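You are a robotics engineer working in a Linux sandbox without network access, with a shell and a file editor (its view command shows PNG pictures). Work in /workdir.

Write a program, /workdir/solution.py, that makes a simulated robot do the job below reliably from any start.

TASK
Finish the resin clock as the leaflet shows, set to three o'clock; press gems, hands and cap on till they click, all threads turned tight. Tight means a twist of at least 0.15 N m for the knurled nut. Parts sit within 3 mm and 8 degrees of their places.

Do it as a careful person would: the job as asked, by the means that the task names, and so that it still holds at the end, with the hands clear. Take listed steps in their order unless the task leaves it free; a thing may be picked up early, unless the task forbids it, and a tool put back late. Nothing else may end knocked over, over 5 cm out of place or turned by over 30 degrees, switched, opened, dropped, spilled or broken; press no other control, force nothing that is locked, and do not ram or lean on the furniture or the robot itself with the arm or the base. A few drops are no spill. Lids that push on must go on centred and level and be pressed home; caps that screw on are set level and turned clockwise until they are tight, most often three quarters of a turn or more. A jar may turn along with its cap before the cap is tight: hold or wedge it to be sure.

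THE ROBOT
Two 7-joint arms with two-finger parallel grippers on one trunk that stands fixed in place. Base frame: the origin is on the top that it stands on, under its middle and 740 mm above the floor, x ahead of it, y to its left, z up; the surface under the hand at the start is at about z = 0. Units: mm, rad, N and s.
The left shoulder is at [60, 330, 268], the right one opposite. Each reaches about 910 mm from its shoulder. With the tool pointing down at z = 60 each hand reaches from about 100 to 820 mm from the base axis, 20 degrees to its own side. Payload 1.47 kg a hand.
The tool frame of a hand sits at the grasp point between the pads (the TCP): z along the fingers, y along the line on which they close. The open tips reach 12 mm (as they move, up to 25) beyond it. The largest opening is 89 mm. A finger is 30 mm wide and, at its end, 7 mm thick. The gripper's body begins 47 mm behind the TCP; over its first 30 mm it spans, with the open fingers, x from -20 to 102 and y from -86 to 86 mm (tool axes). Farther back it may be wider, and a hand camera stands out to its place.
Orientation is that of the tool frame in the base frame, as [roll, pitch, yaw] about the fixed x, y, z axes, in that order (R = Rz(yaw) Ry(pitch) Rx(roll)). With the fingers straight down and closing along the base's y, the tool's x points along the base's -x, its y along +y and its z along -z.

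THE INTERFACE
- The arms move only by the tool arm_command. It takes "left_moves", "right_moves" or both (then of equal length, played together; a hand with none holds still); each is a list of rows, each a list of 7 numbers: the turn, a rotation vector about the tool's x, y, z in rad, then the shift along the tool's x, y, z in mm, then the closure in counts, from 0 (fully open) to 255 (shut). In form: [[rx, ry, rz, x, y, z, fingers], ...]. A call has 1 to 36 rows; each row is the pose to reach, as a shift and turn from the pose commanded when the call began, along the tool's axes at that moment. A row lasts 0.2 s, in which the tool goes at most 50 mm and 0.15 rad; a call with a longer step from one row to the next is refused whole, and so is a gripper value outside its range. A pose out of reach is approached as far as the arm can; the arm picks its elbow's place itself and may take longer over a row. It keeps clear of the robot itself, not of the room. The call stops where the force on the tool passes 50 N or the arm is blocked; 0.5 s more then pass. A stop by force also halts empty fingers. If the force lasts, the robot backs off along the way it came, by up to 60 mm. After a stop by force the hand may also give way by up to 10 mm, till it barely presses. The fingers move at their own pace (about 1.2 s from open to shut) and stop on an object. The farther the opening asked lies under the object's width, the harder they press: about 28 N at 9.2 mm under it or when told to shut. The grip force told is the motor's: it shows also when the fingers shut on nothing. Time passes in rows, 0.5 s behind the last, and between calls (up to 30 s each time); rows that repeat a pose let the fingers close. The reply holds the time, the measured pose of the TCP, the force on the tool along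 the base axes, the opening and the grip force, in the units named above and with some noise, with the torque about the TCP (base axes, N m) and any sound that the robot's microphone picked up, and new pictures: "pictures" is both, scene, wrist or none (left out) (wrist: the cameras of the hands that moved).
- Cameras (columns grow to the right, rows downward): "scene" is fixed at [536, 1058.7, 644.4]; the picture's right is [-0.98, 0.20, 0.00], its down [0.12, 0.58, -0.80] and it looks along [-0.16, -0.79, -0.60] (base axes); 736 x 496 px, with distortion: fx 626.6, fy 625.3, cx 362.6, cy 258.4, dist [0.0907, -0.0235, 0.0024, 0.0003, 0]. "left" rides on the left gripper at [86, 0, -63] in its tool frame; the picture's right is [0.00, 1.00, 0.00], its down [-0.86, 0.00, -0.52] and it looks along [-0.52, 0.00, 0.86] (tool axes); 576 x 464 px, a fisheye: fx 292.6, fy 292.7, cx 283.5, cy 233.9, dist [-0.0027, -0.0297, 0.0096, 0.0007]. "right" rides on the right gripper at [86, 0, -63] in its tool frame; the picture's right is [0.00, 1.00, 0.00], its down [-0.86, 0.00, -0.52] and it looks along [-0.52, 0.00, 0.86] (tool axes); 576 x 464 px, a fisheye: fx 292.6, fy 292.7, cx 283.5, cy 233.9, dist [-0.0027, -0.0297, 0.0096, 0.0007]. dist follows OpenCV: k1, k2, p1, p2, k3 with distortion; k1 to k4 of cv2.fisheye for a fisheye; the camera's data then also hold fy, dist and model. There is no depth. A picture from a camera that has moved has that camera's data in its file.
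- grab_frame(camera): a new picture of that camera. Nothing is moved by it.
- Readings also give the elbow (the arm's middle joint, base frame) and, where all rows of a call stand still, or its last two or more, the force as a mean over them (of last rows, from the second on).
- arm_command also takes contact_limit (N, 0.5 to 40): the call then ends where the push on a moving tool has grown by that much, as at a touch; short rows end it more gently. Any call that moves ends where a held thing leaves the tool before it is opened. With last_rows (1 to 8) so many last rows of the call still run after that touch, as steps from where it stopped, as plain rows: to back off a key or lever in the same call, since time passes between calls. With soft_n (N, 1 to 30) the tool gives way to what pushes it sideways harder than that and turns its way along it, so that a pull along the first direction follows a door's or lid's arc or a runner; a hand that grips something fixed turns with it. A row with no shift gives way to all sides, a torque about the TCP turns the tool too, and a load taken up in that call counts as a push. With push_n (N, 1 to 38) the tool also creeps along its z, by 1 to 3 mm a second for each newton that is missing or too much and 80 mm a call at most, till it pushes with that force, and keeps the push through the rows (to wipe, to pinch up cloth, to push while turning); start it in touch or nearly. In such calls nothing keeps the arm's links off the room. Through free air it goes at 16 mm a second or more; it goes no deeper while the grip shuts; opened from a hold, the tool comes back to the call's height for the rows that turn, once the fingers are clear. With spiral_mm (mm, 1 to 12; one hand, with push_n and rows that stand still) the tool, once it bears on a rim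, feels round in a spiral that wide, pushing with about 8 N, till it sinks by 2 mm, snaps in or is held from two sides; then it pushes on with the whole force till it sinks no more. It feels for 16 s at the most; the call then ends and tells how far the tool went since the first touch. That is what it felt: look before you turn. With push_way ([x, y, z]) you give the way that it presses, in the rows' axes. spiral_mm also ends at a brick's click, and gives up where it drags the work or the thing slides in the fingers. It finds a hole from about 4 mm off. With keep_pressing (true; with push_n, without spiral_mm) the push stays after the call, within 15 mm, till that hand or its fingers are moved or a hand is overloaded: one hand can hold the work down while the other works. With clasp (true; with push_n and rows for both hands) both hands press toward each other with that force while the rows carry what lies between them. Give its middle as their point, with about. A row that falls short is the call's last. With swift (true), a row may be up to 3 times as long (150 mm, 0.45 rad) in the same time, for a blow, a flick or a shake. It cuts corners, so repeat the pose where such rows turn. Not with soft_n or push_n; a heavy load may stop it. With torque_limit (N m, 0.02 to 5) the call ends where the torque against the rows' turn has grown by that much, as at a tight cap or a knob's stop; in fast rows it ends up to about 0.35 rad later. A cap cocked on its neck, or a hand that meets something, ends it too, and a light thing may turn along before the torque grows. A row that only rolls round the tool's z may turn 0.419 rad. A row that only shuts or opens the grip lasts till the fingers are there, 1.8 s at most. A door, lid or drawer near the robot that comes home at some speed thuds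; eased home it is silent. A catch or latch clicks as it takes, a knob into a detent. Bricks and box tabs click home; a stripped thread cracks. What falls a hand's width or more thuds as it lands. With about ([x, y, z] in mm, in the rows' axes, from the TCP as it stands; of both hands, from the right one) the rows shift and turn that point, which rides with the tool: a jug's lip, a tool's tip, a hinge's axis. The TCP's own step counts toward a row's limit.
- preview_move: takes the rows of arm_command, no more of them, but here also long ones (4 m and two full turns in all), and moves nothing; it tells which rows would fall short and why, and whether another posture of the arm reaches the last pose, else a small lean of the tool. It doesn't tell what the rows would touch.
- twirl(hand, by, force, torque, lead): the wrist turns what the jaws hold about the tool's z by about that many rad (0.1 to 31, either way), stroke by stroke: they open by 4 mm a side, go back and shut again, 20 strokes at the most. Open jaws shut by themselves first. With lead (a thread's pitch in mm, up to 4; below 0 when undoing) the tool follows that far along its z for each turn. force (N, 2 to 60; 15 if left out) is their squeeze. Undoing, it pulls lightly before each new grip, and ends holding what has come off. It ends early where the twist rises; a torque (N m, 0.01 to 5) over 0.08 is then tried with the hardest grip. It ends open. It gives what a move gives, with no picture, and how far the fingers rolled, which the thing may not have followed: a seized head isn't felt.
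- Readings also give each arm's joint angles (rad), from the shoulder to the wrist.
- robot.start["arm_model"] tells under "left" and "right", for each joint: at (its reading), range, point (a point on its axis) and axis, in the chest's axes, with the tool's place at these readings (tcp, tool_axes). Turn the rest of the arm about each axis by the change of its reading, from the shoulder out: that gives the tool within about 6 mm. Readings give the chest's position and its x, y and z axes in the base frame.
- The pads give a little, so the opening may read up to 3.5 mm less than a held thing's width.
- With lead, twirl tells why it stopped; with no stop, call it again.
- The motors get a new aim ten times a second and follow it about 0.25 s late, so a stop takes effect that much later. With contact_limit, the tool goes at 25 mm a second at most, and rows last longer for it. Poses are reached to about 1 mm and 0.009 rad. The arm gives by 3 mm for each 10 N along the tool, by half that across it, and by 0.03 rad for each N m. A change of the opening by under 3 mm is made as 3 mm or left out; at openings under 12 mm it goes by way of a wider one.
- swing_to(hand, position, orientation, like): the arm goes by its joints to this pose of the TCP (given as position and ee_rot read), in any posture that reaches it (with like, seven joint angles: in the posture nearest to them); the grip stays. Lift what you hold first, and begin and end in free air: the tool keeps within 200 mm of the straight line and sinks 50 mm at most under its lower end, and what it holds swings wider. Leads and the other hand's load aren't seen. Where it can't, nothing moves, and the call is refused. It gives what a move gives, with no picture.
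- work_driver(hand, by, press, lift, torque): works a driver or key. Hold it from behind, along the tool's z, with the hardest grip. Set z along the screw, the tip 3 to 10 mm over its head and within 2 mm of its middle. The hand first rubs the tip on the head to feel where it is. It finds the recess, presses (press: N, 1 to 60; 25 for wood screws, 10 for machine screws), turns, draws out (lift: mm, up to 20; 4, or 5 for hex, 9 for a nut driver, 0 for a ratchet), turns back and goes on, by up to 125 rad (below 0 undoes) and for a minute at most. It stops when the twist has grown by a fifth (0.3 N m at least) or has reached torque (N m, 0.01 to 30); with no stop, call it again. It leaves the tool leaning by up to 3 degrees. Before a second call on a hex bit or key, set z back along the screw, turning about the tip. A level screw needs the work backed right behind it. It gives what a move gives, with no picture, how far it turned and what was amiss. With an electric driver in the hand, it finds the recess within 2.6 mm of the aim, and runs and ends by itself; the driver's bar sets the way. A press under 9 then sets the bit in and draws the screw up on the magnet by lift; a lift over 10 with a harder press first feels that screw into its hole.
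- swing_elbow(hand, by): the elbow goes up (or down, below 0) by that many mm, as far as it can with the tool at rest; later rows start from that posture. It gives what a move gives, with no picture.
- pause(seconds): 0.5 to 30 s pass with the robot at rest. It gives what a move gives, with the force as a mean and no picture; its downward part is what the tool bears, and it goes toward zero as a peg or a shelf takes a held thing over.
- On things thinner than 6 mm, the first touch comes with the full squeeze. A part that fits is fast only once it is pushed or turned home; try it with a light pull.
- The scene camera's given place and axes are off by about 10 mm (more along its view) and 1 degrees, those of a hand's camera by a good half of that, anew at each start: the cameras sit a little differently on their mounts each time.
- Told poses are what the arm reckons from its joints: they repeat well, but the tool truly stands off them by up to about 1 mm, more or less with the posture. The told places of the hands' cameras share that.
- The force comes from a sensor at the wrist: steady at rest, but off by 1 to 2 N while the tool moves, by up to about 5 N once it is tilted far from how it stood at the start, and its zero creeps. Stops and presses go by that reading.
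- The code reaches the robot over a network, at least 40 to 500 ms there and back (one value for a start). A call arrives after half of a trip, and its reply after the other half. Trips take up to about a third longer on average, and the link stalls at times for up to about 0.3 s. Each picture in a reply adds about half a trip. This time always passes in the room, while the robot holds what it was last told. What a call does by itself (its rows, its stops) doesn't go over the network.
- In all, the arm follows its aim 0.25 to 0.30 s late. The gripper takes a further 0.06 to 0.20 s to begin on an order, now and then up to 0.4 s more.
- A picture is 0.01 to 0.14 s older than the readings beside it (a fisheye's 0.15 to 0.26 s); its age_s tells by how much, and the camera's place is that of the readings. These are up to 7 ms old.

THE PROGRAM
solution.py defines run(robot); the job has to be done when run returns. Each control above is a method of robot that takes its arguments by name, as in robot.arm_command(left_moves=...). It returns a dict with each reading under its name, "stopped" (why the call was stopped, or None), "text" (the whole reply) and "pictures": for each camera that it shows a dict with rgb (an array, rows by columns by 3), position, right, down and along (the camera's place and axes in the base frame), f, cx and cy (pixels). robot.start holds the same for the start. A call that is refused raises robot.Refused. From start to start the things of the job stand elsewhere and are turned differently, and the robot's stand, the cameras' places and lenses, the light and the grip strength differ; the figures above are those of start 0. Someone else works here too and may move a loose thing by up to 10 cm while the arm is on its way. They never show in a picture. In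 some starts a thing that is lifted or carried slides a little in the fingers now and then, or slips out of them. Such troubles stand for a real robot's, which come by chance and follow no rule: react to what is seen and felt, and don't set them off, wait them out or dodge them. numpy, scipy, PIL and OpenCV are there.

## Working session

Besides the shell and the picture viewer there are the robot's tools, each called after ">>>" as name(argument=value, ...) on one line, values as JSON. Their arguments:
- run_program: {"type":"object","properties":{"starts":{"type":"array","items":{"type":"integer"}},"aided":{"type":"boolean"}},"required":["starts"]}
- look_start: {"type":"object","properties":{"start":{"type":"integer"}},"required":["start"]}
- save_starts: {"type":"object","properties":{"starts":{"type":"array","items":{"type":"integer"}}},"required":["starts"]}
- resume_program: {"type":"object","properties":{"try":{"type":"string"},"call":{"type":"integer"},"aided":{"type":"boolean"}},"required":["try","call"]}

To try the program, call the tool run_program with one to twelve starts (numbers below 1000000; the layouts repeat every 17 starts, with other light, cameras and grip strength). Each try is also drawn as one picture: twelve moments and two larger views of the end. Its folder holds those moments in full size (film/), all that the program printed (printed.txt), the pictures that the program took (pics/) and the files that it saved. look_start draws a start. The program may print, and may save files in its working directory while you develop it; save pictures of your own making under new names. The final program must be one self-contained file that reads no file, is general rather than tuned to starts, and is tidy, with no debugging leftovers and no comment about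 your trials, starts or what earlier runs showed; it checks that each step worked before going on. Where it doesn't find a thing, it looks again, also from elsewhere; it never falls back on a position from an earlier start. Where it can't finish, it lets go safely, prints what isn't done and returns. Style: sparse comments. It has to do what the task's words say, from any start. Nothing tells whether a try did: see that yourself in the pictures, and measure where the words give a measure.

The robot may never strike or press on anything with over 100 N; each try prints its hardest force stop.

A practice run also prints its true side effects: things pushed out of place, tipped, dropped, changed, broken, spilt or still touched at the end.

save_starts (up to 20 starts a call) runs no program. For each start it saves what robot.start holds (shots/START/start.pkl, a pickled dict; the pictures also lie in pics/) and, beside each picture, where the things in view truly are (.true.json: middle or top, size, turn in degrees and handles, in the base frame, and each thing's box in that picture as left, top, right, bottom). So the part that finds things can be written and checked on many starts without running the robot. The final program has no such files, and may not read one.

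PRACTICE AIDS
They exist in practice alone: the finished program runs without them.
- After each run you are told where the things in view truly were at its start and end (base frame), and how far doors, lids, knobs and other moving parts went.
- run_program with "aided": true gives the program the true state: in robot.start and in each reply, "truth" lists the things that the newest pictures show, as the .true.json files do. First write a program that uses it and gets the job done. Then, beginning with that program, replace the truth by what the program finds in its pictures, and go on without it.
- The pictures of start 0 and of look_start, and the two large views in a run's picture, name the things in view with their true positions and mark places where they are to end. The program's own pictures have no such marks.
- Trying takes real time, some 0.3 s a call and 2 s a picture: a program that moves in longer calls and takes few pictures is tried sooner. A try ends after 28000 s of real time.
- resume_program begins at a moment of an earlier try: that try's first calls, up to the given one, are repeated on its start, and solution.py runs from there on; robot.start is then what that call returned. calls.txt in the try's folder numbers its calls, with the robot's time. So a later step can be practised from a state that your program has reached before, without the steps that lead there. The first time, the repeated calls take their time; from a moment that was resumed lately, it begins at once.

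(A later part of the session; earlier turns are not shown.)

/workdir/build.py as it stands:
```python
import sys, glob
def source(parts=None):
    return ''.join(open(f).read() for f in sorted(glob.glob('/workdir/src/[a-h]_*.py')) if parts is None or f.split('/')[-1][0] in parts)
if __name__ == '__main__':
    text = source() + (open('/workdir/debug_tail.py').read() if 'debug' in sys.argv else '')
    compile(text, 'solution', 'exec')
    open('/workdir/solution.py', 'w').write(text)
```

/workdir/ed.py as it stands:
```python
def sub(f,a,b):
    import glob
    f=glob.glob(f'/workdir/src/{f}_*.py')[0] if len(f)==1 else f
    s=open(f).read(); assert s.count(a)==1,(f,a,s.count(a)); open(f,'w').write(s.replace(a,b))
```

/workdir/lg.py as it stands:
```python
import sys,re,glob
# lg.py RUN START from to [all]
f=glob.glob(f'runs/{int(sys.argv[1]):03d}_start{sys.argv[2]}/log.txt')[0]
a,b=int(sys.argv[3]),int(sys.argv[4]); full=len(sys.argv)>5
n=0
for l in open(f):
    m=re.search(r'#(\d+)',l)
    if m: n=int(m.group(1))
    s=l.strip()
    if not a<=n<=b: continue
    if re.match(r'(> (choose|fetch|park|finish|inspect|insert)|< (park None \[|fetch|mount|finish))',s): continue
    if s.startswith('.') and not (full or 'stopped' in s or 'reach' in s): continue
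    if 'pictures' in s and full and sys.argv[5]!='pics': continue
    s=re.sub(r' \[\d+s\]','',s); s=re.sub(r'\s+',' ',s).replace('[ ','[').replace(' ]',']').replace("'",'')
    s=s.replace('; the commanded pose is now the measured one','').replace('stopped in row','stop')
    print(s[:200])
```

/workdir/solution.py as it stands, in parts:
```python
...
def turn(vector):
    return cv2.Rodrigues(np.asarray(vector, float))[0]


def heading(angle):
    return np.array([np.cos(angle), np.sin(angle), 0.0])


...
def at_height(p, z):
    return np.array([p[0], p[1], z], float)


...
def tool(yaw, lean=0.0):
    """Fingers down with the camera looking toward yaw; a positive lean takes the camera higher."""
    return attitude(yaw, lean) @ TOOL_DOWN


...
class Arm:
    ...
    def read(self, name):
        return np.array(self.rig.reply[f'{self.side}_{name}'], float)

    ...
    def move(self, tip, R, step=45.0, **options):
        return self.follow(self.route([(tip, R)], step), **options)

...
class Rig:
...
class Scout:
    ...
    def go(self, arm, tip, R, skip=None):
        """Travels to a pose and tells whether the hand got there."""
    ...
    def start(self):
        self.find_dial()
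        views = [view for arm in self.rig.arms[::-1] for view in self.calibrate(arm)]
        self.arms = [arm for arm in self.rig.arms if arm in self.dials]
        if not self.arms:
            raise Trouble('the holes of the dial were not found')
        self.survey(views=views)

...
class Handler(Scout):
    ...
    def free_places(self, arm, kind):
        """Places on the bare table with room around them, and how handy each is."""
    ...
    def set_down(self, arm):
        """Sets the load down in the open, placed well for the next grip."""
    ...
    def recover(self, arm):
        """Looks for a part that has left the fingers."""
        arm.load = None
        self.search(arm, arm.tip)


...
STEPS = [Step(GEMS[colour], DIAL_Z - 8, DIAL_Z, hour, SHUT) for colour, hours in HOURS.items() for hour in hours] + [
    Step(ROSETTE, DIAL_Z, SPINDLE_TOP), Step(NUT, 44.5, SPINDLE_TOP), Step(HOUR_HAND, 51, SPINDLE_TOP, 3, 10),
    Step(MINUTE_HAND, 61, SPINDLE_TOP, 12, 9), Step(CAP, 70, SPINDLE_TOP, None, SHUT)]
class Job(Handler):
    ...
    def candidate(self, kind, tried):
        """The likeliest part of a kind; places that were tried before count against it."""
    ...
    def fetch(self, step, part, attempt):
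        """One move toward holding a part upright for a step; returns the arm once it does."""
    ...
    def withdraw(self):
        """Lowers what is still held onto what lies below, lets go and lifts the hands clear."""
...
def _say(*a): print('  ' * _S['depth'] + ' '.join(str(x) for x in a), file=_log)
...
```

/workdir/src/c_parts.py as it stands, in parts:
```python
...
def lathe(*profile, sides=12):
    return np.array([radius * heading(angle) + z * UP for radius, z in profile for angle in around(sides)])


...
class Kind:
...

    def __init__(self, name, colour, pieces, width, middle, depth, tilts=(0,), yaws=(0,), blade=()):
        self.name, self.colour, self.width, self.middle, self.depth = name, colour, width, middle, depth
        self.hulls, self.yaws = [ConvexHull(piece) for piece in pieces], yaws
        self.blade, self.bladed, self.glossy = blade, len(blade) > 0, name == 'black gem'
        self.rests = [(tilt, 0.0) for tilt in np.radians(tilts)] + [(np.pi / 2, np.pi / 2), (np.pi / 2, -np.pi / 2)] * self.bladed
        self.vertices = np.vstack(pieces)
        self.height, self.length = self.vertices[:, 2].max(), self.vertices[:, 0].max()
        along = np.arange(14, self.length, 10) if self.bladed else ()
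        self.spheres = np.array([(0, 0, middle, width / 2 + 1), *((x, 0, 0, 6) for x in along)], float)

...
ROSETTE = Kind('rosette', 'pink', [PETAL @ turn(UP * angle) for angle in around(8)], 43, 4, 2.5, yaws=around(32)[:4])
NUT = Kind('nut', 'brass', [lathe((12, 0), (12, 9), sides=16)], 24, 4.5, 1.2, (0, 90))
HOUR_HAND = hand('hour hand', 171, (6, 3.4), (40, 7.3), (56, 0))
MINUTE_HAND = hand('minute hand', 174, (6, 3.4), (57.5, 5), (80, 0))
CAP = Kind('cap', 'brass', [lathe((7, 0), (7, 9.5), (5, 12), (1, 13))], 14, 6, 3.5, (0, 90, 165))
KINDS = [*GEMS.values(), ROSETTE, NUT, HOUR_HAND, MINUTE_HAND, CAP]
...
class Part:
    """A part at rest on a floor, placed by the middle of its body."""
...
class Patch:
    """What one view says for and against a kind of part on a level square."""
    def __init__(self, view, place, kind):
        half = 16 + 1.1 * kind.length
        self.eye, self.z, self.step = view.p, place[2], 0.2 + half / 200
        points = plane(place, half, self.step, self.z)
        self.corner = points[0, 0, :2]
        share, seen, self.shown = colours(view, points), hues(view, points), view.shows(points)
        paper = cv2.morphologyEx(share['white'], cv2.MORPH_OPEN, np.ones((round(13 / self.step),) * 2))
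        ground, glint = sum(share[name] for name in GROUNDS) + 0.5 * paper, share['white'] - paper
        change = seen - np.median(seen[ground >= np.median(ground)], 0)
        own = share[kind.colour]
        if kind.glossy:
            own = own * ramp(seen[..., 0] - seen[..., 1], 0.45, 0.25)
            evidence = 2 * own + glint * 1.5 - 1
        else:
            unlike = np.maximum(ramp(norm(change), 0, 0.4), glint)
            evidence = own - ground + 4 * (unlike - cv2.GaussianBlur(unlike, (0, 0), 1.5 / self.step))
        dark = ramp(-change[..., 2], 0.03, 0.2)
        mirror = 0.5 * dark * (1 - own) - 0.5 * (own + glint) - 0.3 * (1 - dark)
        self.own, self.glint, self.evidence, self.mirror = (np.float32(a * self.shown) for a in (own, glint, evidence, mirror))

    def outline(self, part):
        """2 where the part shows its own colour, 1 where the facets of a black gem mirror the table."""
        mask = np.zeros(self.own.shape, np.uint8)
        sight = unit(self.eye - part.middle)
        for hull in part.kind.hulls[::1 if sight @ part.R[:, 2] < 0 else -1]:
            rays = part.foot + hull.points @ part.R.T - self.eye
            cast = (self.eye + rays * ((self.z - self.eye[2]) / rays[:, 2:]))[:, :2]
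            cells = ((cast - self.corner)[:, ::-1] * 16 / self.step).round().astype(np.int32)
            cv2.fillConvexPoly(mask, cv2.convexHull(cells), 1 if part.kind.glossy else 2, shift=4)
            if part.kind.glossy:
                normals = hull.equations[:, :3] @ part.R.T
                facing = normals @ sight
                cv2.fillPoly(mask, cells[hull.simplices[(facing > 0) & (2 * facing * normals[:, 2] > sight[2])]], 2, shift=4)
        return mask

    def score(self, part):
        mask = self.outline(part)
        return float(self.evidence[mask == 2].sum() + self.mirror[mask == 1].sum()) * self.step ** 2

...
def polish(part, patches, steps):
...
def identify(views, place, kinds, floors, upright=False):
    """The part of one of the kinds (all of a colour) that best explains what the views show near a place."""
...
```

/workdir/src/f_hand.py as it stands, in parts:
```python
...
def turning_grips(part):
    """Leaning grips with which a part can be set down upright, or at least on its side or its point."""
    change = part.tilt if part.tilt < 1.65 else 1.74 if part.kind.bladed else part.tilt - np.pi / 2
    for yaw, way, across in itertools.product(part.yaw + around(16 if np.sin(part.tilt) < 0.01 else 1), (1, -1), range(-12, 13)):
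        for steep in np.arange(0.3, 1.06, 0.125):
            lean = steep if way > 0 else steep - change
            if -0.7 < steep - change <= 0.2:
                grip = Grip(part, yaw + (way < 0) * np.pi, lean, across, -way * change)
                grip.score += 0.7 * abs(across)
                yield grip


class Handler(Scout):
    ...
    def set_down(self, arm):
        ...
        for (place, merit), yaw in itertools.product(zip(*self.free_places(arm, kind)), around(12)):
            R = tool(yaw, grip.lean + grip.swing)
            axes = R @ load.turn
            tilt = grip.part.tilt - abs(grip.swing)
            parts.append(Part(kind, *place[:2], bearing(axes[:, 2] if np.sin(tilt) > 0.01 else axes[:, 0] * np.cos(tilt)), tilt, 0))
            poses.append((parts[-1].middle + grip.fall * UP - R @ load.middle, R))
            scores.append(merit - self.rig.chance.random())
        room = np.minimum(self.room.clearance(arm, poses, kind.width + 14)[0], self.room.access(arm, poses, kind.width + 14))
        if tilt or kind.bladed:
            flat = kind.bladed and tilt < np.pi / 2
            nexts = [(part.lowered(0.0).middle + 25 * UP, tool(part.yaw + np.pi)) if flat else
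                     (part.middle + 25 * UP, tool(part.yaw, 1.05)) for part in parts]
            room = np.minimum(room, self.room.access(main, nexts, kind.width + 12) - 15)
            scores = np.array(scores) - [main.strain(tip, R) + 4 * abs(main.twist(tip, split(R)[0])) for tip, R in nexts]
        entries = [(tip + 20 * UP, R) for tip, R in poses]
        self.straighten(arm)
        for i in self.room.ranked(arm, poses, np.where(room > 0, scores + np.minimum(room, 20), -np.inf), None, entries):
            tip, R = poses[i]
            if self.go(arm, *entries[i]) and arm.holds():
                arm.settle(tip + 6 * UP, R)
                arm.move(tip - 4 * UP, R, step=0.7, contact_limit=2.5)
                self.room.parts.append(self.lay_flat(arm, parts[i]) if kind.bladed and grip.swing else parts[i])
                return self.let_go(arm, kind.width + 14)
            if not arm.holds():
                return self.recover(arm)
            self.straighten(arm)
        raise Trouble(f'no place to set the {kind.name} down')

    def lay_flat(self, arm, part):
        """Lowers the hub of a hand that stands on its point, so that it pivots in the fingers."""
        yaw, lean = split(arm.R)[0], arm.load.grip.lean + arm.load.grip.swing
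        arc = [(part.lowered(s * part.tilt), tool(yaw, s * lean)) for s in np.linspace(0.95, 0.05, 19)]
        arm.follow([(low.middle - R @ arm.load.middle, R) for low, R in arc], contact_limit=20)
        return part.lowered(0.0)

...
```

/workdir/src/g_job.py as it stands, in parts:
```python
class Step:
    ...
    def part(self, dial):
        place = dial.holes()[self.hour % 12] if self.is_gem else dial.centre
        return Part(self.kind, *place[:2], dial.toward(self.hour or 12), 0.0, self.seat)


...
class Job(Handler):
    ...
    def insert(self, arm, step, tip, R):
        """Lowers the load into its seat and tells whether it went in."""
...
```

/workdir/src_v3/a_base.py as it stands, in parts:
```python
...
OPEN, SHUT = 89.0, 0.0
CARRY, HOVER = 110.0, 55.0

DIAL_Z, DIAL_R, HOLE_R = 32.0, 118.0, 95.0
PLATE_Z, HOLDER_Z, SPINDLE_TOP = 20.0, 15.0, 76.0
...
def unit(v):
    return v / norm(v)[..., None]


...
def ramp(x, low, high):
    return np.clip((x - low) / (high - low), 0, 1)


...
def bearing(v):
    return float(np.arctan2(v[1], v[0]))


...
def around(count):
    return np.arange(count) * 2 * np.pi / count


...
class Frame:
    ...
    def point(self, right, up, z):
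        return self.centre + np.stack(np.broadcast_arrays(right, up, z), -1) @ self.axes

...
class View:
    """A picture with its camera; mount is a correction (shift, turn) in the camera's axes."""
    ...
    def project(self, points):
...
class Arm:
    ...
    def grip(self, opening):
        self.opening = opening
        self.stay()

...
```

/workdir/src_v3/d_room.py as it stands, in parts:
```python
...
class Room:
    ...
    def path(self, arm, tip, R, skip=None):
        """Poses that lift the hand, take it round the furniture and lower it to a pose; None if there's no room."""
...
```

```bash
cd /workdir; cat devrun.py | head -40; python3 lg.py 36 42 878 1012 | grep -v "^< choose None" | cut -c1-170 | head -70; ls -la runs/036_start42/cases.pkl
```

```text
import sys, time, pickle, functools
sys.path.insert(0, '/workdir')
import build
def load(g, parts=None):
    exec(compile(build.source(parts), 'built', 'exec'), g)
    g['np'].set_printoptions(suppress=True, precision=2, linewidth=200)
< inspect <minute hand [411.7 -182.9 65.5] yaw 45 tilt 0 fl 61 m 0.00 s 0 mg 0>
truth [(pink rosette, [410.0, -183.0, 36.0], 134.0, 0), (knurled nut, [410.0, -183.0, 44.0], -158.0, 0), (hour hand, [428.0, -200.0, 56.0], -44.0, 0), (minute hand, [436.
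> examine #880 r <cap [716.5 -305.4 6.] yaw 0 tilt 0 fl 0 m 0.72 s 235 mg 306>
< examine <cap [716.5 -305. 6.] yaw 0 tilt 0 fl 0 m 0.74 s 286 mg 150>
truth []
< choose <grip cap yaw 45 lean 0.00 swing 0.00 depth 3.5 tip [716.5 -305. 2.5] open 26>
> take #885 r <grip cap yaw 45 lean 0.00 swing 0.00 depth 3.5 tip [716.5 -305. 2.5] open 26>
< take True
> mount #893 r cap
. #894 2253 r [693. -295.7 109.6] F [0.8 -1. 1.1] g 0.0 q [0.6 0.8 -0.7 1.4 0.5 1.2 1.9] e87 stop 4 (right hand): the held thing left the tool
< insert False
> recover #894 r
> search #894 r [693. -295.7 109.6]
< search None
< recover None
> examine #903 r <cap [756.6 -363.5 6.] yaw 0 tilt 0 fl 0 m 0.64 s 172 mg 496>
< examine <cap [755.6 -362.4 7.] yaw 70 tilt 90 fl 0 m 0.69 s 240 mg 49>
truth []
< choose <grip cap yaw 70 lean 0.00 swing 0.00 depth 3.5 tip [755.6 -362.4 3.5] open 26>
> take #909 r <grip cap yaw 70 lean 0.00 swing 0.00 depth 3.5 tip [755.6 -362.4 3.5] open 26>
< take True
> set_down #915 r
< set_down None
> examine #923 r <cap [445.7 -638.6 7.] yaw 150 tilt 90 fl 0 m 0.00 s 0 mg 0>
< examine <cap [446.1 -638.4 7.] yaw 146 tilt 90 fl 0 m 0.68 s 243 mg 76>
truth []
< choose <grip cap yaw 146 lean 1.05 swing -1.57 depth -0.5 tip [449. -640.4 14.2] open 26>
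> take #930 r <grip cap yaw 146 lean 1.05 swing -1.57 depth -0.5 tip [449. -640.4 14.2] open 26>
. #937 2360 r [449.6 -639.4 13.8] F [0.1 -0.6 0.9] g 0.0 q [0.8 -1.4 -2. 2.6 -3.1 0.7 1.6] e417 stop 1 (right hand): the held thing left the tool
> search #939 r [446.1 -638.4 7.]
< search None
< take False
> examine #953 r <cap [454.6 -644.9 6.] yaw 0 tilt 0 fl 0 m 0.66 s 164 mg 466>
< examine <cap [453.8 -645.2 7.] yaw 160 tilt 90 fl 0 m 0.68 s 233 mg 53>
truth []
< choose <grip cap yaw 160 lean 1.05 swing -1.57 depth 1.2 tip [459. -647.2 14.2] open 26>
> take #964 r <grip cap yaw 160 lean 1.05 swing -1.57 depth 1.2 tip [459. -647.2 14.2] open 26>
. #973 2444 r [458.9 -646.1 14.4] F [0.3 -1. 0.8] g 0.0 q [0.8 -1.5 -2. 2.4 -2.9 0.4 1.2] e419 stop 1 (right hand): the held thing left the tool
> search #975 r [453.8 -645.2 7.]
< search None
< take False
> examine #988 r <cap [470.3 -647.3 6.] yaw 0 tilt 0 fl 0 m 0.65 s 169 mg 479>
< examine <cap [470.7 -648.4 7.] yaw 339 tilt 90 fl 0 m 0.68 s 232 mg 75>
truth []
< choose <grip cap yaw 159 lean 0.00 swing 0.00 depth 3.5 tip [470.7 -648.4 3.5] open 26>
> take #994 r <grip cap yaw 159 lean 0.00 swing 0.00 depth 3.5 tip [470.7 -648.4 3.5] open 26>
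< take True
> set_down #1001 r
< set_down None
> examine #1011 r <cap [515.7 -498.6 7.] yaw 180 tilt 90 fl 0 m 0.00 s 0 mg 0>
-rw-r--r-- 1 agent agent 58575681 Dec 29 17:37 runs/036_start42/cases.pkl
```

```bash
cd /workdir; mkdir -p v; cat > capv.py <<'EOF'
import sys, pickle, build
exec(compile(build.source(),'b','exec'))
def load(f, name='cap'):
    out=[]
    for vs, place, kind, floors, truth in pickle.load(open(f,'rb')):
        if kind != name: continue
        views=[]
        for png, pic, p, R, bal, gap in vs:
            v=View(dict(pic, rgb=cv2.imdecode(png,1)), None, bal, gap); v.p, v.R = p, R; views.append(v)
        out.append((views, place, floors, truth))
    return out
def crop(v, part, half=28, z=4):
    c=v.project(part.middle)
    im=cv2.getRectSubPix(v.rgb,(2*half,2*half),tuple(map(float,c)))
    im=cv2.resize(im,None,fx=z,fy=z,interpolation=cv2.INTER_CUBIC)
    t=(v.project(part.middle+9*part.R[:,2])-c+half)*z
    cv2.circle(im,tuple(map(int,t)),3,(255,0,0),-1)
    return im
if __name__=='__main__':
    cases=load(sys.argv[1]); print(len(cases))
    last=[c for c,n in zip(cases,cases[1:]+[None]) if n is None or len(n[0])<=len(c[0])]
    rows=[]
    for views,place,floors,_ in last[int(sys.argv[2]):int(sys.argv[3])]:
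        p=identify(views,place,[CAP],floors); print(p.middle.round(), round(np.degrees(p.yaw)%360), round(np.degrees(p.tilt)), len(views))
        ims=[crop(v,p) for v in views]; ims+=[np.zeros_like(ims[0])]*(5-len(ims))
        rows.append(np.hstack(ims))
    cv2.imwrite('v/cap.png',np.vstack(rows)[...,::-1])
EOF
python3 capv.py runs/036_start42/cases.pkl 2 9
```

```text
41
[ 446. -638.    7.] 146 90 3
[ 454. -645.    7.] 160 90 4
[ 471. -648.    7.] 339 90 3
[ 518. -499.    7.] 347 90 5
[ 518. -499.    7.] 6 90 2
[ 446. -639.    7.] 295 90 5
[ 516. -499.    7.] 12 90 4
```

View /workdir/v/cap.png

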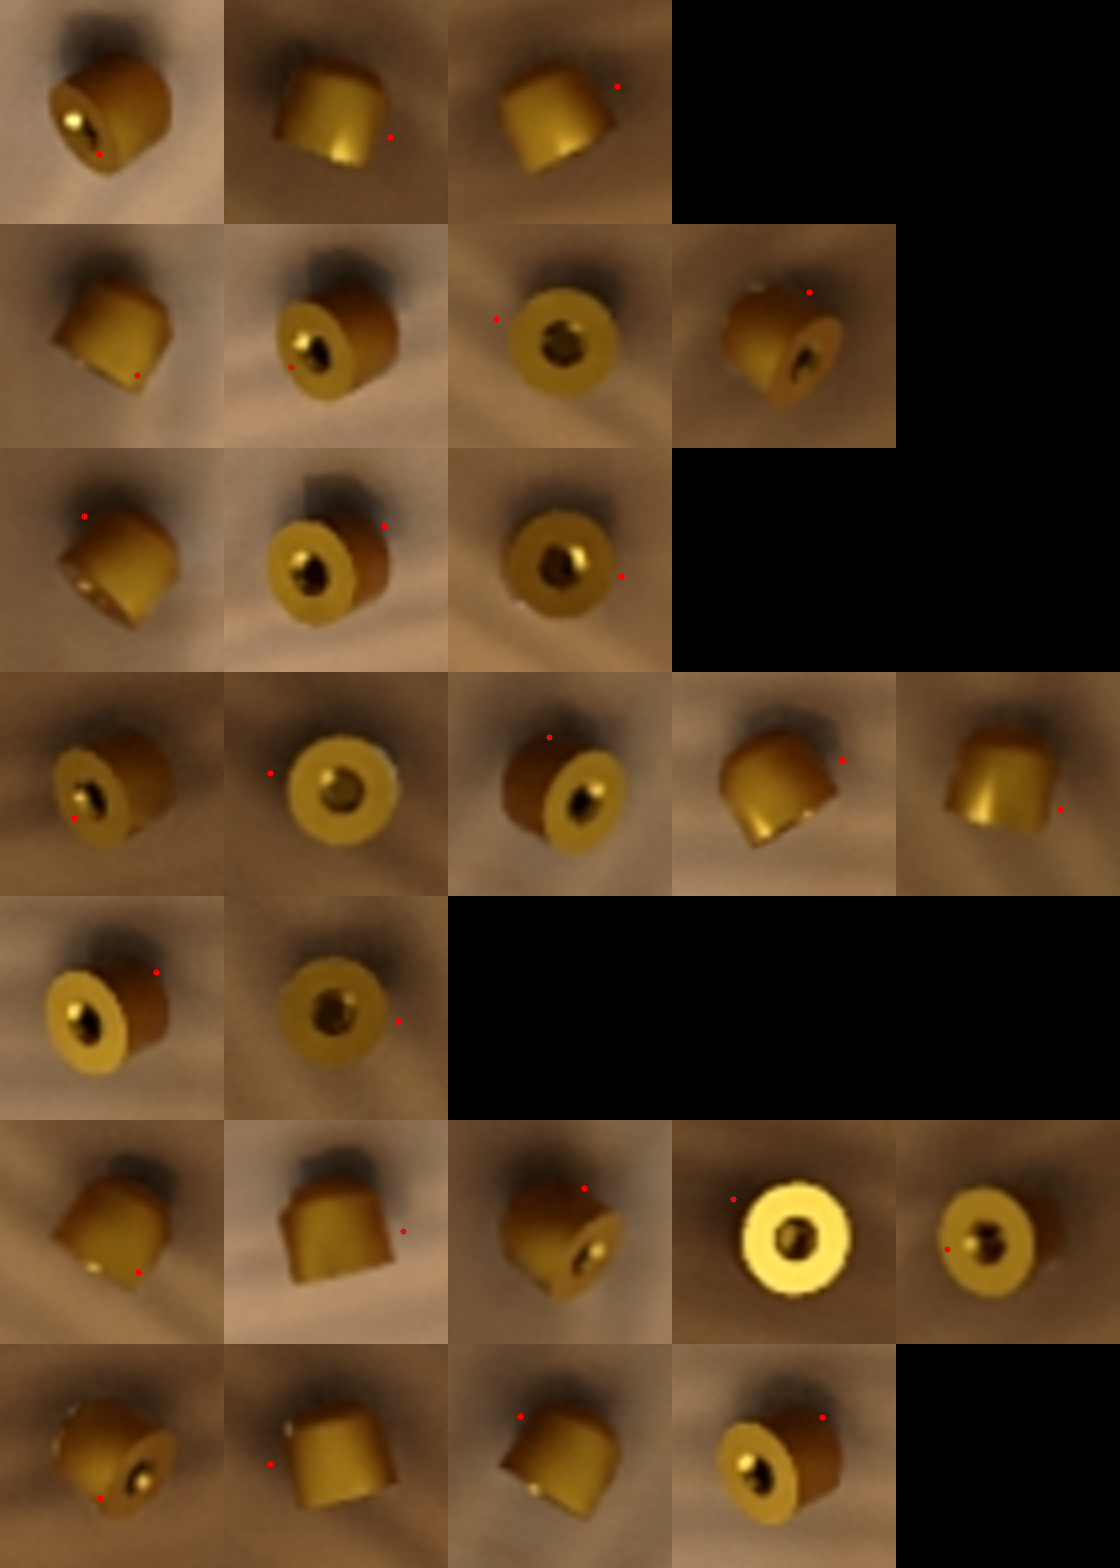

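```bash
cd /workdir; cat > capv2.py <<'EOF'
from capv import *
import glob
cases=load('runs/036_start42/cases.pkl')
last=[c for c,n in zip(cases,cases[1:]+[None]) if n is None or len(n[0])<=len(c[0])]
for views,place,floors,_ in last:
    patches=[Patch(v,place,CAP) for v in views]
    row=[]
    for tilt in (0,90,105,120,130,140,150,165,180):
        best=max((polish(Part(CAP,*place[:2],y,np.radians(tilt),0),patches,(1.5,.7,.3)) for y in around(8)),key=lambda p:p.score)
        row.append(f'{tilt}:{best.score:.0f}/{np.degrees(best.yaw)%360:.0f}')
    print(len(views),' '.join(row), '| sights', [ (round(np.degrees(np.arccos(unit(v.p-place)[2]))), round(np.degrees(bearing(place-v.p))%360)) for v in views])
EOF
python3 capv2.py
```

```text
2 0:280/45 90:211/341 105:184/47 120:187/47 130:200/268 140:172/61 150:160/66 165:168/62 180:166/45 | sights [(48, 270), (48, 45)]
2 0:207/45 90:240/70 105:249/65 120:263/178 130:279/171 140:264/169 150:238/169 165:216/192 180:202/45 | sights [(47, 315), (47, 45)]
3 0:208/0 90:243/147 105:237/138 120:248/254 130:265/248 140:250/239 150:235/246 165:219/253 180:206/0 | sights [(47, 157), (47, 90), (48, 23)]
4 0:213/0 90:239/225 105:236/135 120:252/263 130:263/269 140:245/281 150:231/280 165:223/270 180:214/0 | sights [(48, 136), (48, 202), (48, 270), (47, 0)]
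3 0:201/0 90:232/342 105:220/9 120:242/254 130:253/264 140:234/279 150:216/282 165:206/282 180:197/0 | sights [(48, 135), (48, 202), (48, 270)]
5 0:212/0 90:250/346 105:245/104 120:267/99 130:276/95 140:267/92 150:251/75 165:242/61 180:229/45 | sights [(48, 22), (47, 89), (47, 157), (47, 225), (48, 292)]
2 0:224/0 90:286/6 105:277/200 120:288/294 130:293/303 140:297/300 150:280/304 165:265/304 180:255/45 | sights [(48, 225), (48, 292)]
5 0:202/0 90:227/146 105:226/19 120:243/34 130:251/40 140:248/30 150:234/44 165:220/47 180:206/45 | sights [(47, 270), (47, 203), (47, 134), (47, 67), (48, 360)]
4 0:199/45 90:227/358 105:221/260 120:236/284 130:255/290 140:241/290 150:225/290 165:213/318 180:201/45 | sights [(47, 22), (48, 89), (47, 157), (47, 225)]
4 0:204/45 90:232/182 105:225/173 120:238/64 130:256/66 140:247/62 150:231/72 165:219/101 180:205/0 | sights [(47, 157), (47, 225), (48, 292), (48, 22)]
2 0:213/45 90:282/147 105:301/147 120:307/32 130:312/28 140:319/21 150:320/30 165:303/47 180:287/0 | sights [(48, 0), (48, 67)]
3 0:210/45 90:236/151 105:218/54 120:235/61 130:250/64 140:245/65 150:226/68 165:212/74 180:197/45 | sights [(47, 232), (50, 297), (47, 22)]
3 0:208/45 90:259/155 105:245/152 120:256/249 130:276/250 140:266/258 150:246/259 165:229/240 180:216/0 | sights [(48, 112), (48, 45), (47, 292)]
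2 0:245/45 90:274/56 105:267/65 120:255/72 130:262/316 140:251/315 150:239/305 165:232/322 180:218/0 | sights [(46, 90), (47, 159)]
3 0:201/0 90:225/196 105:212/183 120:224/74 130:248/90 140:237/75 150:217/82 165:207/57 180:190/45 | sights [(48, 292), (47, 224), (47, 158)]
5 0:218/0 90:240/305 105:246/49 120:259/38 130:262/38 140:259/42 150:245/41 165:230/32 180:220/0 | sights [(48, 156), (47, 91), (48, 22), (48, 292), (47, 225)]
4 0:222/45 90:244/10 105:240/273 120:255/274 130:261/276 140:245/263 150:232/284 165:223/289 180:214/45 | sights [(47, 22), (47, 90), (48, 157), (47, 225)]
3 0:218/0 90:275/170 105:287/173 120:300/75 130:309/70 140:307/65 150:295/90 165:282/71 180:274/0 | sights [(48, 23), (47, 89), (47, 157)]
```

```bash
cd /workdir; for s in 32 38; do grep -n -B4 -A2 -E "stopped.*(force|N)" runs/036_start$s/log.txt | grep -v "held thing" | cut -c1-230 | sed 's/  */ /g' | head -16; echo; done; grep -n -E "> (topple|search)" runs/036_start38/log.txt runs/036_start41/log.txt | cut -c1-160
```

```text
1013- > press #615 l hour hand at 3 [347.1 120.5 55.6]
1014- . #616 1494 l [347.5 120.8 82.4] F [0. 0.7 0.4] g 9.9
1015- . #617 1498 l {'contact_limit': 4.0} [347. 119.8 61.2] F [-0.1 0.6 1.4] g 9.9 TOUCH
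1016- . #618 1500 l {'push_n': 14} [347.4 119.6 60.9] F [-3.3 3. 14. ] g 10.3
1017: . #619 1502 l {'push_n': 22} [347.1 120.2 60. ] F [-0.7 0.9 1.7] g 9.7 heard: snap stopped in row 5 (left hand): the force on the tool passed its limit at 50 N (the readings are from after the stop); the commanded p
1018- . #620 1503 l [347.2 120. 67.5] F [0. 0.3 0.5] g 9.9
1019- . #621 1504 l [347.3 120. 67.4] F [0. 0.4 0.4] g 29.9

1159- > press #700 r hour hand at 3 [ 374.1 -147.7 56. ]
1160- . #701 1595 r [ 373.8 -147.6 82.4] F [-0.5 0.3 -0.6] g 10.1
1161- . #702 1599 r {'contact_limit': 4.0} [ 375.2 -147. 61.1] F [-0.9 0.2 0.3] g 10.1 TOUCH
1162- . #703 1601 r {'push_n': 14} [ 375.5 -146.9 60.7] F [-5.1 -1.2 13.7] g 10.4
1163: . #704 1602 r {'push_n': 22} [ 375.1 -147.5 58.8] F [-0.8 0.3 -0.3] g 10.4 stopped in row 5 (right hand): the force on the tool passed its limit at 56 N (the readings are from after the stop); the commanded pose is 
1164- . #705 1605 r {'push_n': 30} [ 375.6 -147. 58.9] F [-13.4 -4.2 29.9] g 7.6 heard: snap
1165- . #706 1606 r [ 376.3 -146.5 59. ] F [-2. 1.7 6. ] g 9.5

runs/036_start38/log.txt:124:    > search #91 r [335.9  56.8  35.8]
runs/036_start38/log.txt:1218:  > topple #737 r <minute hand [ 547.9 -144.6    8. ] yaw 225 tilt 90- fl 0 m 0.45 s 219 mg 172> 1
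runs/036_start38/log.txt:1235:  > search #748 r [ 547.9 -144.6    8. ]
runs/036_start41/log.txt:863:    > search #519 l [253.    7.9 110.1]
runs/036_start41/log.txt:1062:  > search #645 r [423.   20.7   4.5]
runs/036_start41/log.txt:1082:  > search #659 l [412.2  24.4   4.5]
```

```bash
cd /workdir; python3 lg.py 36 38 712 790 | cut -c1-200; echo; python3 lg.py 36 41 612 680 | cut -c1-200
```

```text
> examine #712 r <minute hand [542.1 -186.4 4.5] yaw 43 tilt 0 fl 0 m 0.77 s 709 mg 541>
< examine <minute hand [542.7 -186.7 4.5] yaw 45 tilt 0 fl 0 m 0.85 s 999 mg 493>
truth [(minute hand, [569.0, -161.0, 5.0], -45.0, 0)]
< choose <grip minute hand yaw 180 lean -0.20 swing 0.00 depth -0.5 tip [546.7 -186.7 4.2] open 22>
> take #715 r <grip minute hand yaw 180 lean -0.20 swing 0.00 depth -0.5 tip [546.7 -186.7 4.2] open 22>
< take True
> set_down #722 r
< set_down None
> examine #731 r <minute hand [539.4 -159.9 4.5] yaw 222 tilt 0 fl 0 m 0.42 s 347 mg 164>
< examine <minute hand [547.9 -144.6 8.] yaw 225 tilt 90- fl 0 m 0.45 s 219 mg 172>
truth []
> topple #737 r <minute hand [547.9 -144.6 8.] yaw 225 tilt 90- fl 0 m 0.45 s 219 mg 172> 1
< topple True
> examine #744 r <minute hand [547.9 -144.6 8.] yaw 225 tilt 90- fl 0 m 0.45 s 219 mg 172>
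< examine None
> search #748 r [547.9 -144.6 8.]
< search None
> examine #756 r <minute hand [444.8 -638.6 4.5] yaw 315 tilt 0 fl 0 m 0.00 s 0 mg 0>
< examine <minute hand [444.5 -637.9 4.5] yaw 310 tilt 0 fl 0 m 0.87 s 946 mg 452>
truth [(minute hand, [468.0, -666.0, 5.0], -140.0, 0)]
< choose <grip minute hand yaw 130 lean 0.00 swing 0.00 depth 2.0 tip [444.5 -637.9 2.5] open 28>
> take #759 r <grip minute hand yaw 130 lean 0.00 swing 0.00 depth 2.0 tip [444.5 -637.9 2.5] open 28>
< take True
> mount #766 r minute hand at 12
! held [(minute hand, array([36.5, 0.3, 0.8]), -46.0, 1)]
< insert True
< inspect <minute hand [377. -147.1 65.5] yaw 44 tilt 0 fl 61 m 0.00 s 0 mg 0>
truth [(pink rosette, [375.0, -148.0, 36.0], -92.0, 0), (knurled nut, [375.0, -148.0, 44.0], -178.0, 0), (hour hand, [392.0, -165.0, 56.0], -43.0, 0), (minute hand, [401.0, -123.0, 63.0], -46.0, 5)]
> press #776 r minute hand at 12 [375.9 -147.8 65.9]
< press True
< inspect <minute hand [377.8 -147.4 65.5] yaw 44 tilt 0 fl 61 m 0.00 s 0 mg 0>
truth [(pink rosette, [375.0, -148.0, 36.0], -92.0, 0), (knurled nut, [375.0, -148.0, 44.0], -178.0, 0), (hour hand, [392.0, -165.0, 56.0], -43.0, 0), (minute hand, [401.0, -123.0, 65.0], -46.0, 0)]
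> examine #787 r <cap [567. -424.6 6.] yaw 0 tilt 0 fl 0 m 0.57 s 136 mg 662>
< examine <cap [567.2 -424.6 6.] yaw 0 tilt 0 fl 0 m 0.67 s 233 mg 51>
truth []
< choose <grip cap yaw 30 lean 0.00 swing 0.00 depth 3.5 tip [567.2 -424.6 2.5] open 26>
> take #790 r <grip cap yaw 30 lean 0.00 swing 0.00 depth 3.5 tip [567.2 -424.6 2.5] open 26>

> examine #613 l <minute hand [121.4 199.7 4.5] yaw 255 tilt 0 fl 0 m 0.65 s 388 mg 211>
< examine <minute hand [122.9 200.7 4.5] yaw 253 tilt 0 fl 0 m 0.83 s 846 mg 496>
truth [(minute hand, [112.0, 166.0, 5.0], 163.0, 0)]
< choose <grip minute hand yaw 73 lean -0.40 swing 0.00 depth 0.6 tip [125.2 207.9 7.] open 28>
> take #616 l <grip minute hand yaw 73 lean -0.40 swing 0.00 depth 0.6 tip [125.2 207.9 7.] open 28>
< take True
> set_down #624 l
< set_down None
> examine #635 l <minute hand [464.5 60.1 4.5] yaw 44 tilt 0 fl 0 m 0.51 s 248 mg 163>
< examine <minute hand [423. 20.7 4.5] yaw 43 tilt 0 fl 0 m 0.62 s 549 mg 66>
truth []
< choose None
> examine #642 r <minute hand [423. 20.7 4.5] yaw 43 tilt 0 fl 0 m 0.62 s 549 mg 66>
< examine None
> search #645 r [423. 20.7 4.5]
< search None
> examine #656 l <minute hand [412.2 24.4 4.5] yaw 134 tilt 0 fl 0 m 0.43 s 89 mg 153>
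< examine None
> search #659 l [412.2 24.4 4.5]
< search None
> examine #667 l <minute hand [452.2 646.4 4.5] yaw 30 tilt 0 fl 0 m 0.00 s 0 mg 0>
< examine <minute hand [452.1 647.1 4.5] yaw 31 tilt 0 fl 0 m 0.79 s 752 mg 340>
truth [(minute hand, [484.0, 665.0, 5.0], -60.0, 0)]
< choose <grip minute hand yaw 211 lean 0.00 swing 0.00 depth 2.0 tip [452.1 647.1 2.5] open 28>
> take #670 l <grip minute hand yaw 211 lean 0.00 swing 0.00 depth 2.0 tip [452.1 647.1 2.5] open 28>
< take True
> mount #676 l minute hand at 12
! held [(minute hand, array([35.7, 0.6, 0.]), -135.0, 0)]
```

```bash
cd /workdir; cat > /tmp/e3.py <<'EOF'
import sys; sys.path.insert(0,'/workdir')
from ed import sub
sub('c', "def __init__(self, name, colour, pieces, width, middle, depth, tilts=(0,), yaws=(0,), blade=()):",
         "def __init__(self, name, colour, pieces, width, middle, depth, tilts=(0,), yaws=(0,), blade=(), squat=False):")
sub('c', """        self.blade, self.bladed, self.glossy = blade, len(blade) > 0, name == 'black gem'
""", """        self.blade, self.bladed, self.glossy = blade, len(blade) > 0, name == 'black gem'
        self.bore, self.squat = lathe((2.4, 0)) if name == 'cap' else None, squat
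""")
sub('c', "24, 4.5, 1.2, (0, 90))", "24, 4.5, 1.2, (0, 90), squat=True)")
sub('c', "14, 6, 3.5, (0, 90, 165))", "14, 6, 3.5, (0, 90, 132, 170), squat=True)")
sub('c', """            evidence = 2 * own + glint * 1.5 - 1
""", """            evidence = 2 * own + glint * 1.5 - 1
            dark = ramp(-change[..., 2], 0.03, 0.2)
            shade = 0.5 * dark * (1 - own) - 0.5 * (own + glint) - 0.3 * (1 - dark)
""")
sub('c', """        dark = ramp(-change[..., 2], 0.03, 0.2)
        mirror = 0.5 * dark * (1 - own) - 0.5 * (own + glint) - 0.3 * (1 - dark)
        self.own, self.glint, self.evidence, self.mirror = (np.float32(a * self.shown) for a in (own, glint, evidence, mirror))
""", """            pits = cv2.morphologyEx(seen[..., 2], cv2.MORPH_BLACKHAT, np.ones((round(7 / self.step),) * 2))
            shade = evidence + 4 * ramp(pits, 0.02, 0.15) - 1.5
        self.own, self.glint, self.evidence, self.shade = (np.float32(a * self.shown) for a in (own, glint, evidence, shade))

    def cells(self, part, points):
        \"\"\"Where points of a part fall on the square, in sixteenths of a cell.\"\"\"
        rays = part.foot + points @ part.R.T - self.eye
        cast = (self.eye + rays * ((self.z - self.eye[2]) / rays[:, 2:]))[:, :2]
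        return ((cast - self.corner)[:, ::-1] * 16 / self.step).round().astype(np.int32)
""")
sub('c', '''"""2 where the part shows its own colour, 1 where the facets of a black gem mirror the table."""''',
         '''"""2 where the part shows its own colour, 1 in the cap's bore and where a black gem mirrors the table."""''')
sub('c', """            rays = part.foot + hull.points @ part.R.T - self.eye
            cast = (self.eye + rays * ((self.z - self.eye[2]) / rays[:, 2:]))[:, :2]
            cells = ((cast - self.corner)[:, ::-1] * 16 / self.step).round().astype(np.int32)
""", """            cells = self.cells(part, hull.points)
""")
sub('c', """2, shift=4)
        return mask
""", """2, shift=4)
        if part.kind.bore is not None and sight @ part.R[:, 2] < -0.1:
            cv2.fillConvexPoly(mask, self.cells(part, part.kind.bore), 1, shift=4)
        return mask
""")
sub('c', "self.mirror[mask == 1]", "self.shade[mask == 1]")
sub('f', """    \"\"\"Leaning grips with which a part can be set down upright, or at least on its side or its point.\"\"\"
    change = part.tilt if part.tilt < 1.65 else 1.74 if part.kind.bladed else part.tilt - np.pi / 2
""", """    \"\"\"Leaning grips with which a part can be set down upright, or at least on its side or its point.\"\"\"
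    if part.tilt < 1.65:
        change = part.tilt - RIGHTS_ITSELF * part.kind.squat
    else:
        change = 1.74 if part.kind.bladed else part.tilt - np.pi / 2
""")
sub('a', "CARRY, HOVER = 110.0, 55.0\n", "CARRY, HOVER = 110.0, 55.0\nRIGHTS_ITSELF = 0.5  # a tilt from which a squat part falls onto its foot\n")
sub('f', "        if tilt or kind.bladed:\n", "        if tilt > RIGHTS_ITSELF + 0.01 or kind.bladed:\n")
sub('f', """                self.room.parts.append(self.lay_flat(arm, parts[i]) if kind.bladed and grip.swing else parts[i])
""", """                self.room.parts.append(self.lay_flat(arm, parts[i]) if kind.bladed and grip.swing else parts[i])
                self.room.parts[-1].match = 1.0
""")
EOF
python3 /tmp/e3.py; cat > capv3.py <<'EOF'
from capv import *
import glob
for f in sys.argv[1:]:
    cases=load(f)
    last=[c for c,n in zip(cases,cases[1:]+[None]) if n is None or len(n[0])<=len(c[0])]
    for views,place,floors,_ in last:
        out=[]
        for k in range(2,len(views)+1):
            p=identify(views[:k],place,[CAP],floors); out.append(f'{np.degrees(p.tilt):.0f}/{np.degrees(p.yaw)%360:.0f} m{p.match:.2f} mg{p.margin:.0f}')
        print(f[5:-10],' | '.join(out))
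EOF
python3 capv3.py runs/036_*/cases.pkl
```

```text
036_start32 0/0 m0.72 mg59
036_start34 0/0 m0.60 mg80
036_start38 0/0 m0.67 mg34
036_start39 0/0 m0.65 mg40
036_start39 0/0 m0.65 mg18 | 0/0 m0.63 mg42
036_start40 0/0 m0.67 mg47
036_start41 0/0 m0.67 mg40
036_start42 0/0 m0.74 mg105
036_start42 132/172 m0.77 mg63
036_start42 132/245 m0.69 mg3 | 132/251 m0.72 mg60
036_start42 132/272 m0.69 mg19 | 132/276 m0.77 mg118 | 132/276 m0.72 mg154
036_start42 132/260 m0.68 mg10 | 132/264 m0.74 mg128
036_start42 132/72 m0.81 mg95 | 132/73 m0.79 mg117 | 132/89 m0.76 mg154 | 132/88 m0.77 mg185
036_start42 132/295 m0.81 mg105
036_start42 132/47 m0.70 mg18 | 132/47 m0.68 mg73 | 132/47 m0.70 mg128 | 132/47 m0.70 mg218
036_start42 132/295 m0.70 mg30 | 132/296 m0.72 mg92 | 132/292 m0.70 mg127
036_start42 132/75 m0.69 mg50 | 132/72 m0.70 mg78 | 132/66 m0.72 mg115
036_start42 132/30 m0.81 mg71
036_start42 132/67 m0.68 mg7 | 132/63 m0.70 mg75
036_start42 132/249 m0.79 mg32 | 132/260 m0.77 mg58
036_start42 90/56 m0.77 mg40
036_start42 132/84 m0.71 mg22 | 132/88 m0.70 mg16
036_start42 132/34 m0.74 mg72 | 132/45 m0.79 mg149 | 132/48 m0.74 mg196 | 132/44 m0.73 mg170
036_start42 132/264 m0.77 mg14 | 132/273 m0.74 mg29 | 132/273 m0.73 mg70
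036_start42 132/70 m0.85 mg84 | 132/72 m0.81 mg144
036_start43 0/0 m0.71 mg36
```

```bash
cd /workdir; cat > exp_drop2.py <<'EOF'

def _until(job, step):
    tried = []; job.failures.clear()
    for attempt in range(12):
        part = job.candidate(step.kind, tried); tried.append(part.middle)
        arm = job.fetch(step, part, attempt)
        if arm:
            _S['tally'].append(f'{step.kind.name[:3]}{attempt + 1}'); return arm
    _S['tally'].append(f'{step.kind.name[:3]}FAIL')
def _run(robot):
    job = Job(Rig(robot)); job.start(); rng = np.random.default_rng(int(robot.start['left_position'][0])); _S['tally'] = []
    try:
      for step, rounds in ((STEPS[16], 6), (STEPS[13], 2), (STEPS[12], 2)):
        for k in range(rounds + 1):
            _say('=== ROUND', step.name, k)
            arm = _until(job, step)
            if not arm: break
            if k == rounds: job.set_down(arm); break
            places, _ = job.free_places(arm, step.kind)
            out = bearing(places[0] - arm.shoulder); way = heading(rng.random() * 6.28)
            job.go(arm, at_height(places[0] - 40 * way, 110), tool(out + np.pi + rng.uniform(-1, 1)) @ turn([rng.uniform(-.3, .3) * (k % 2), 0, 0]))
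            arm.opening = 45
            arm.move(arm.tip + 80 * way, arm.R, step=rng.choice([10, 20, 30]))
            arm.load = None; job.recover(arm)
            _say('   after', [(x['name'], x['centre'], x['yaw'], x['tilt']) for x in _S['truth'] if step.kind.name in x['name']])
    finally: print('TALLY', *_S['tally'])
    job.withdraw()
EOF
python3 build.py debug; cat exp_drop2.py >> solution.py; python3 -c "import ast;ast.parse(open('solution.py').read())"
```

```text
(no output)
```

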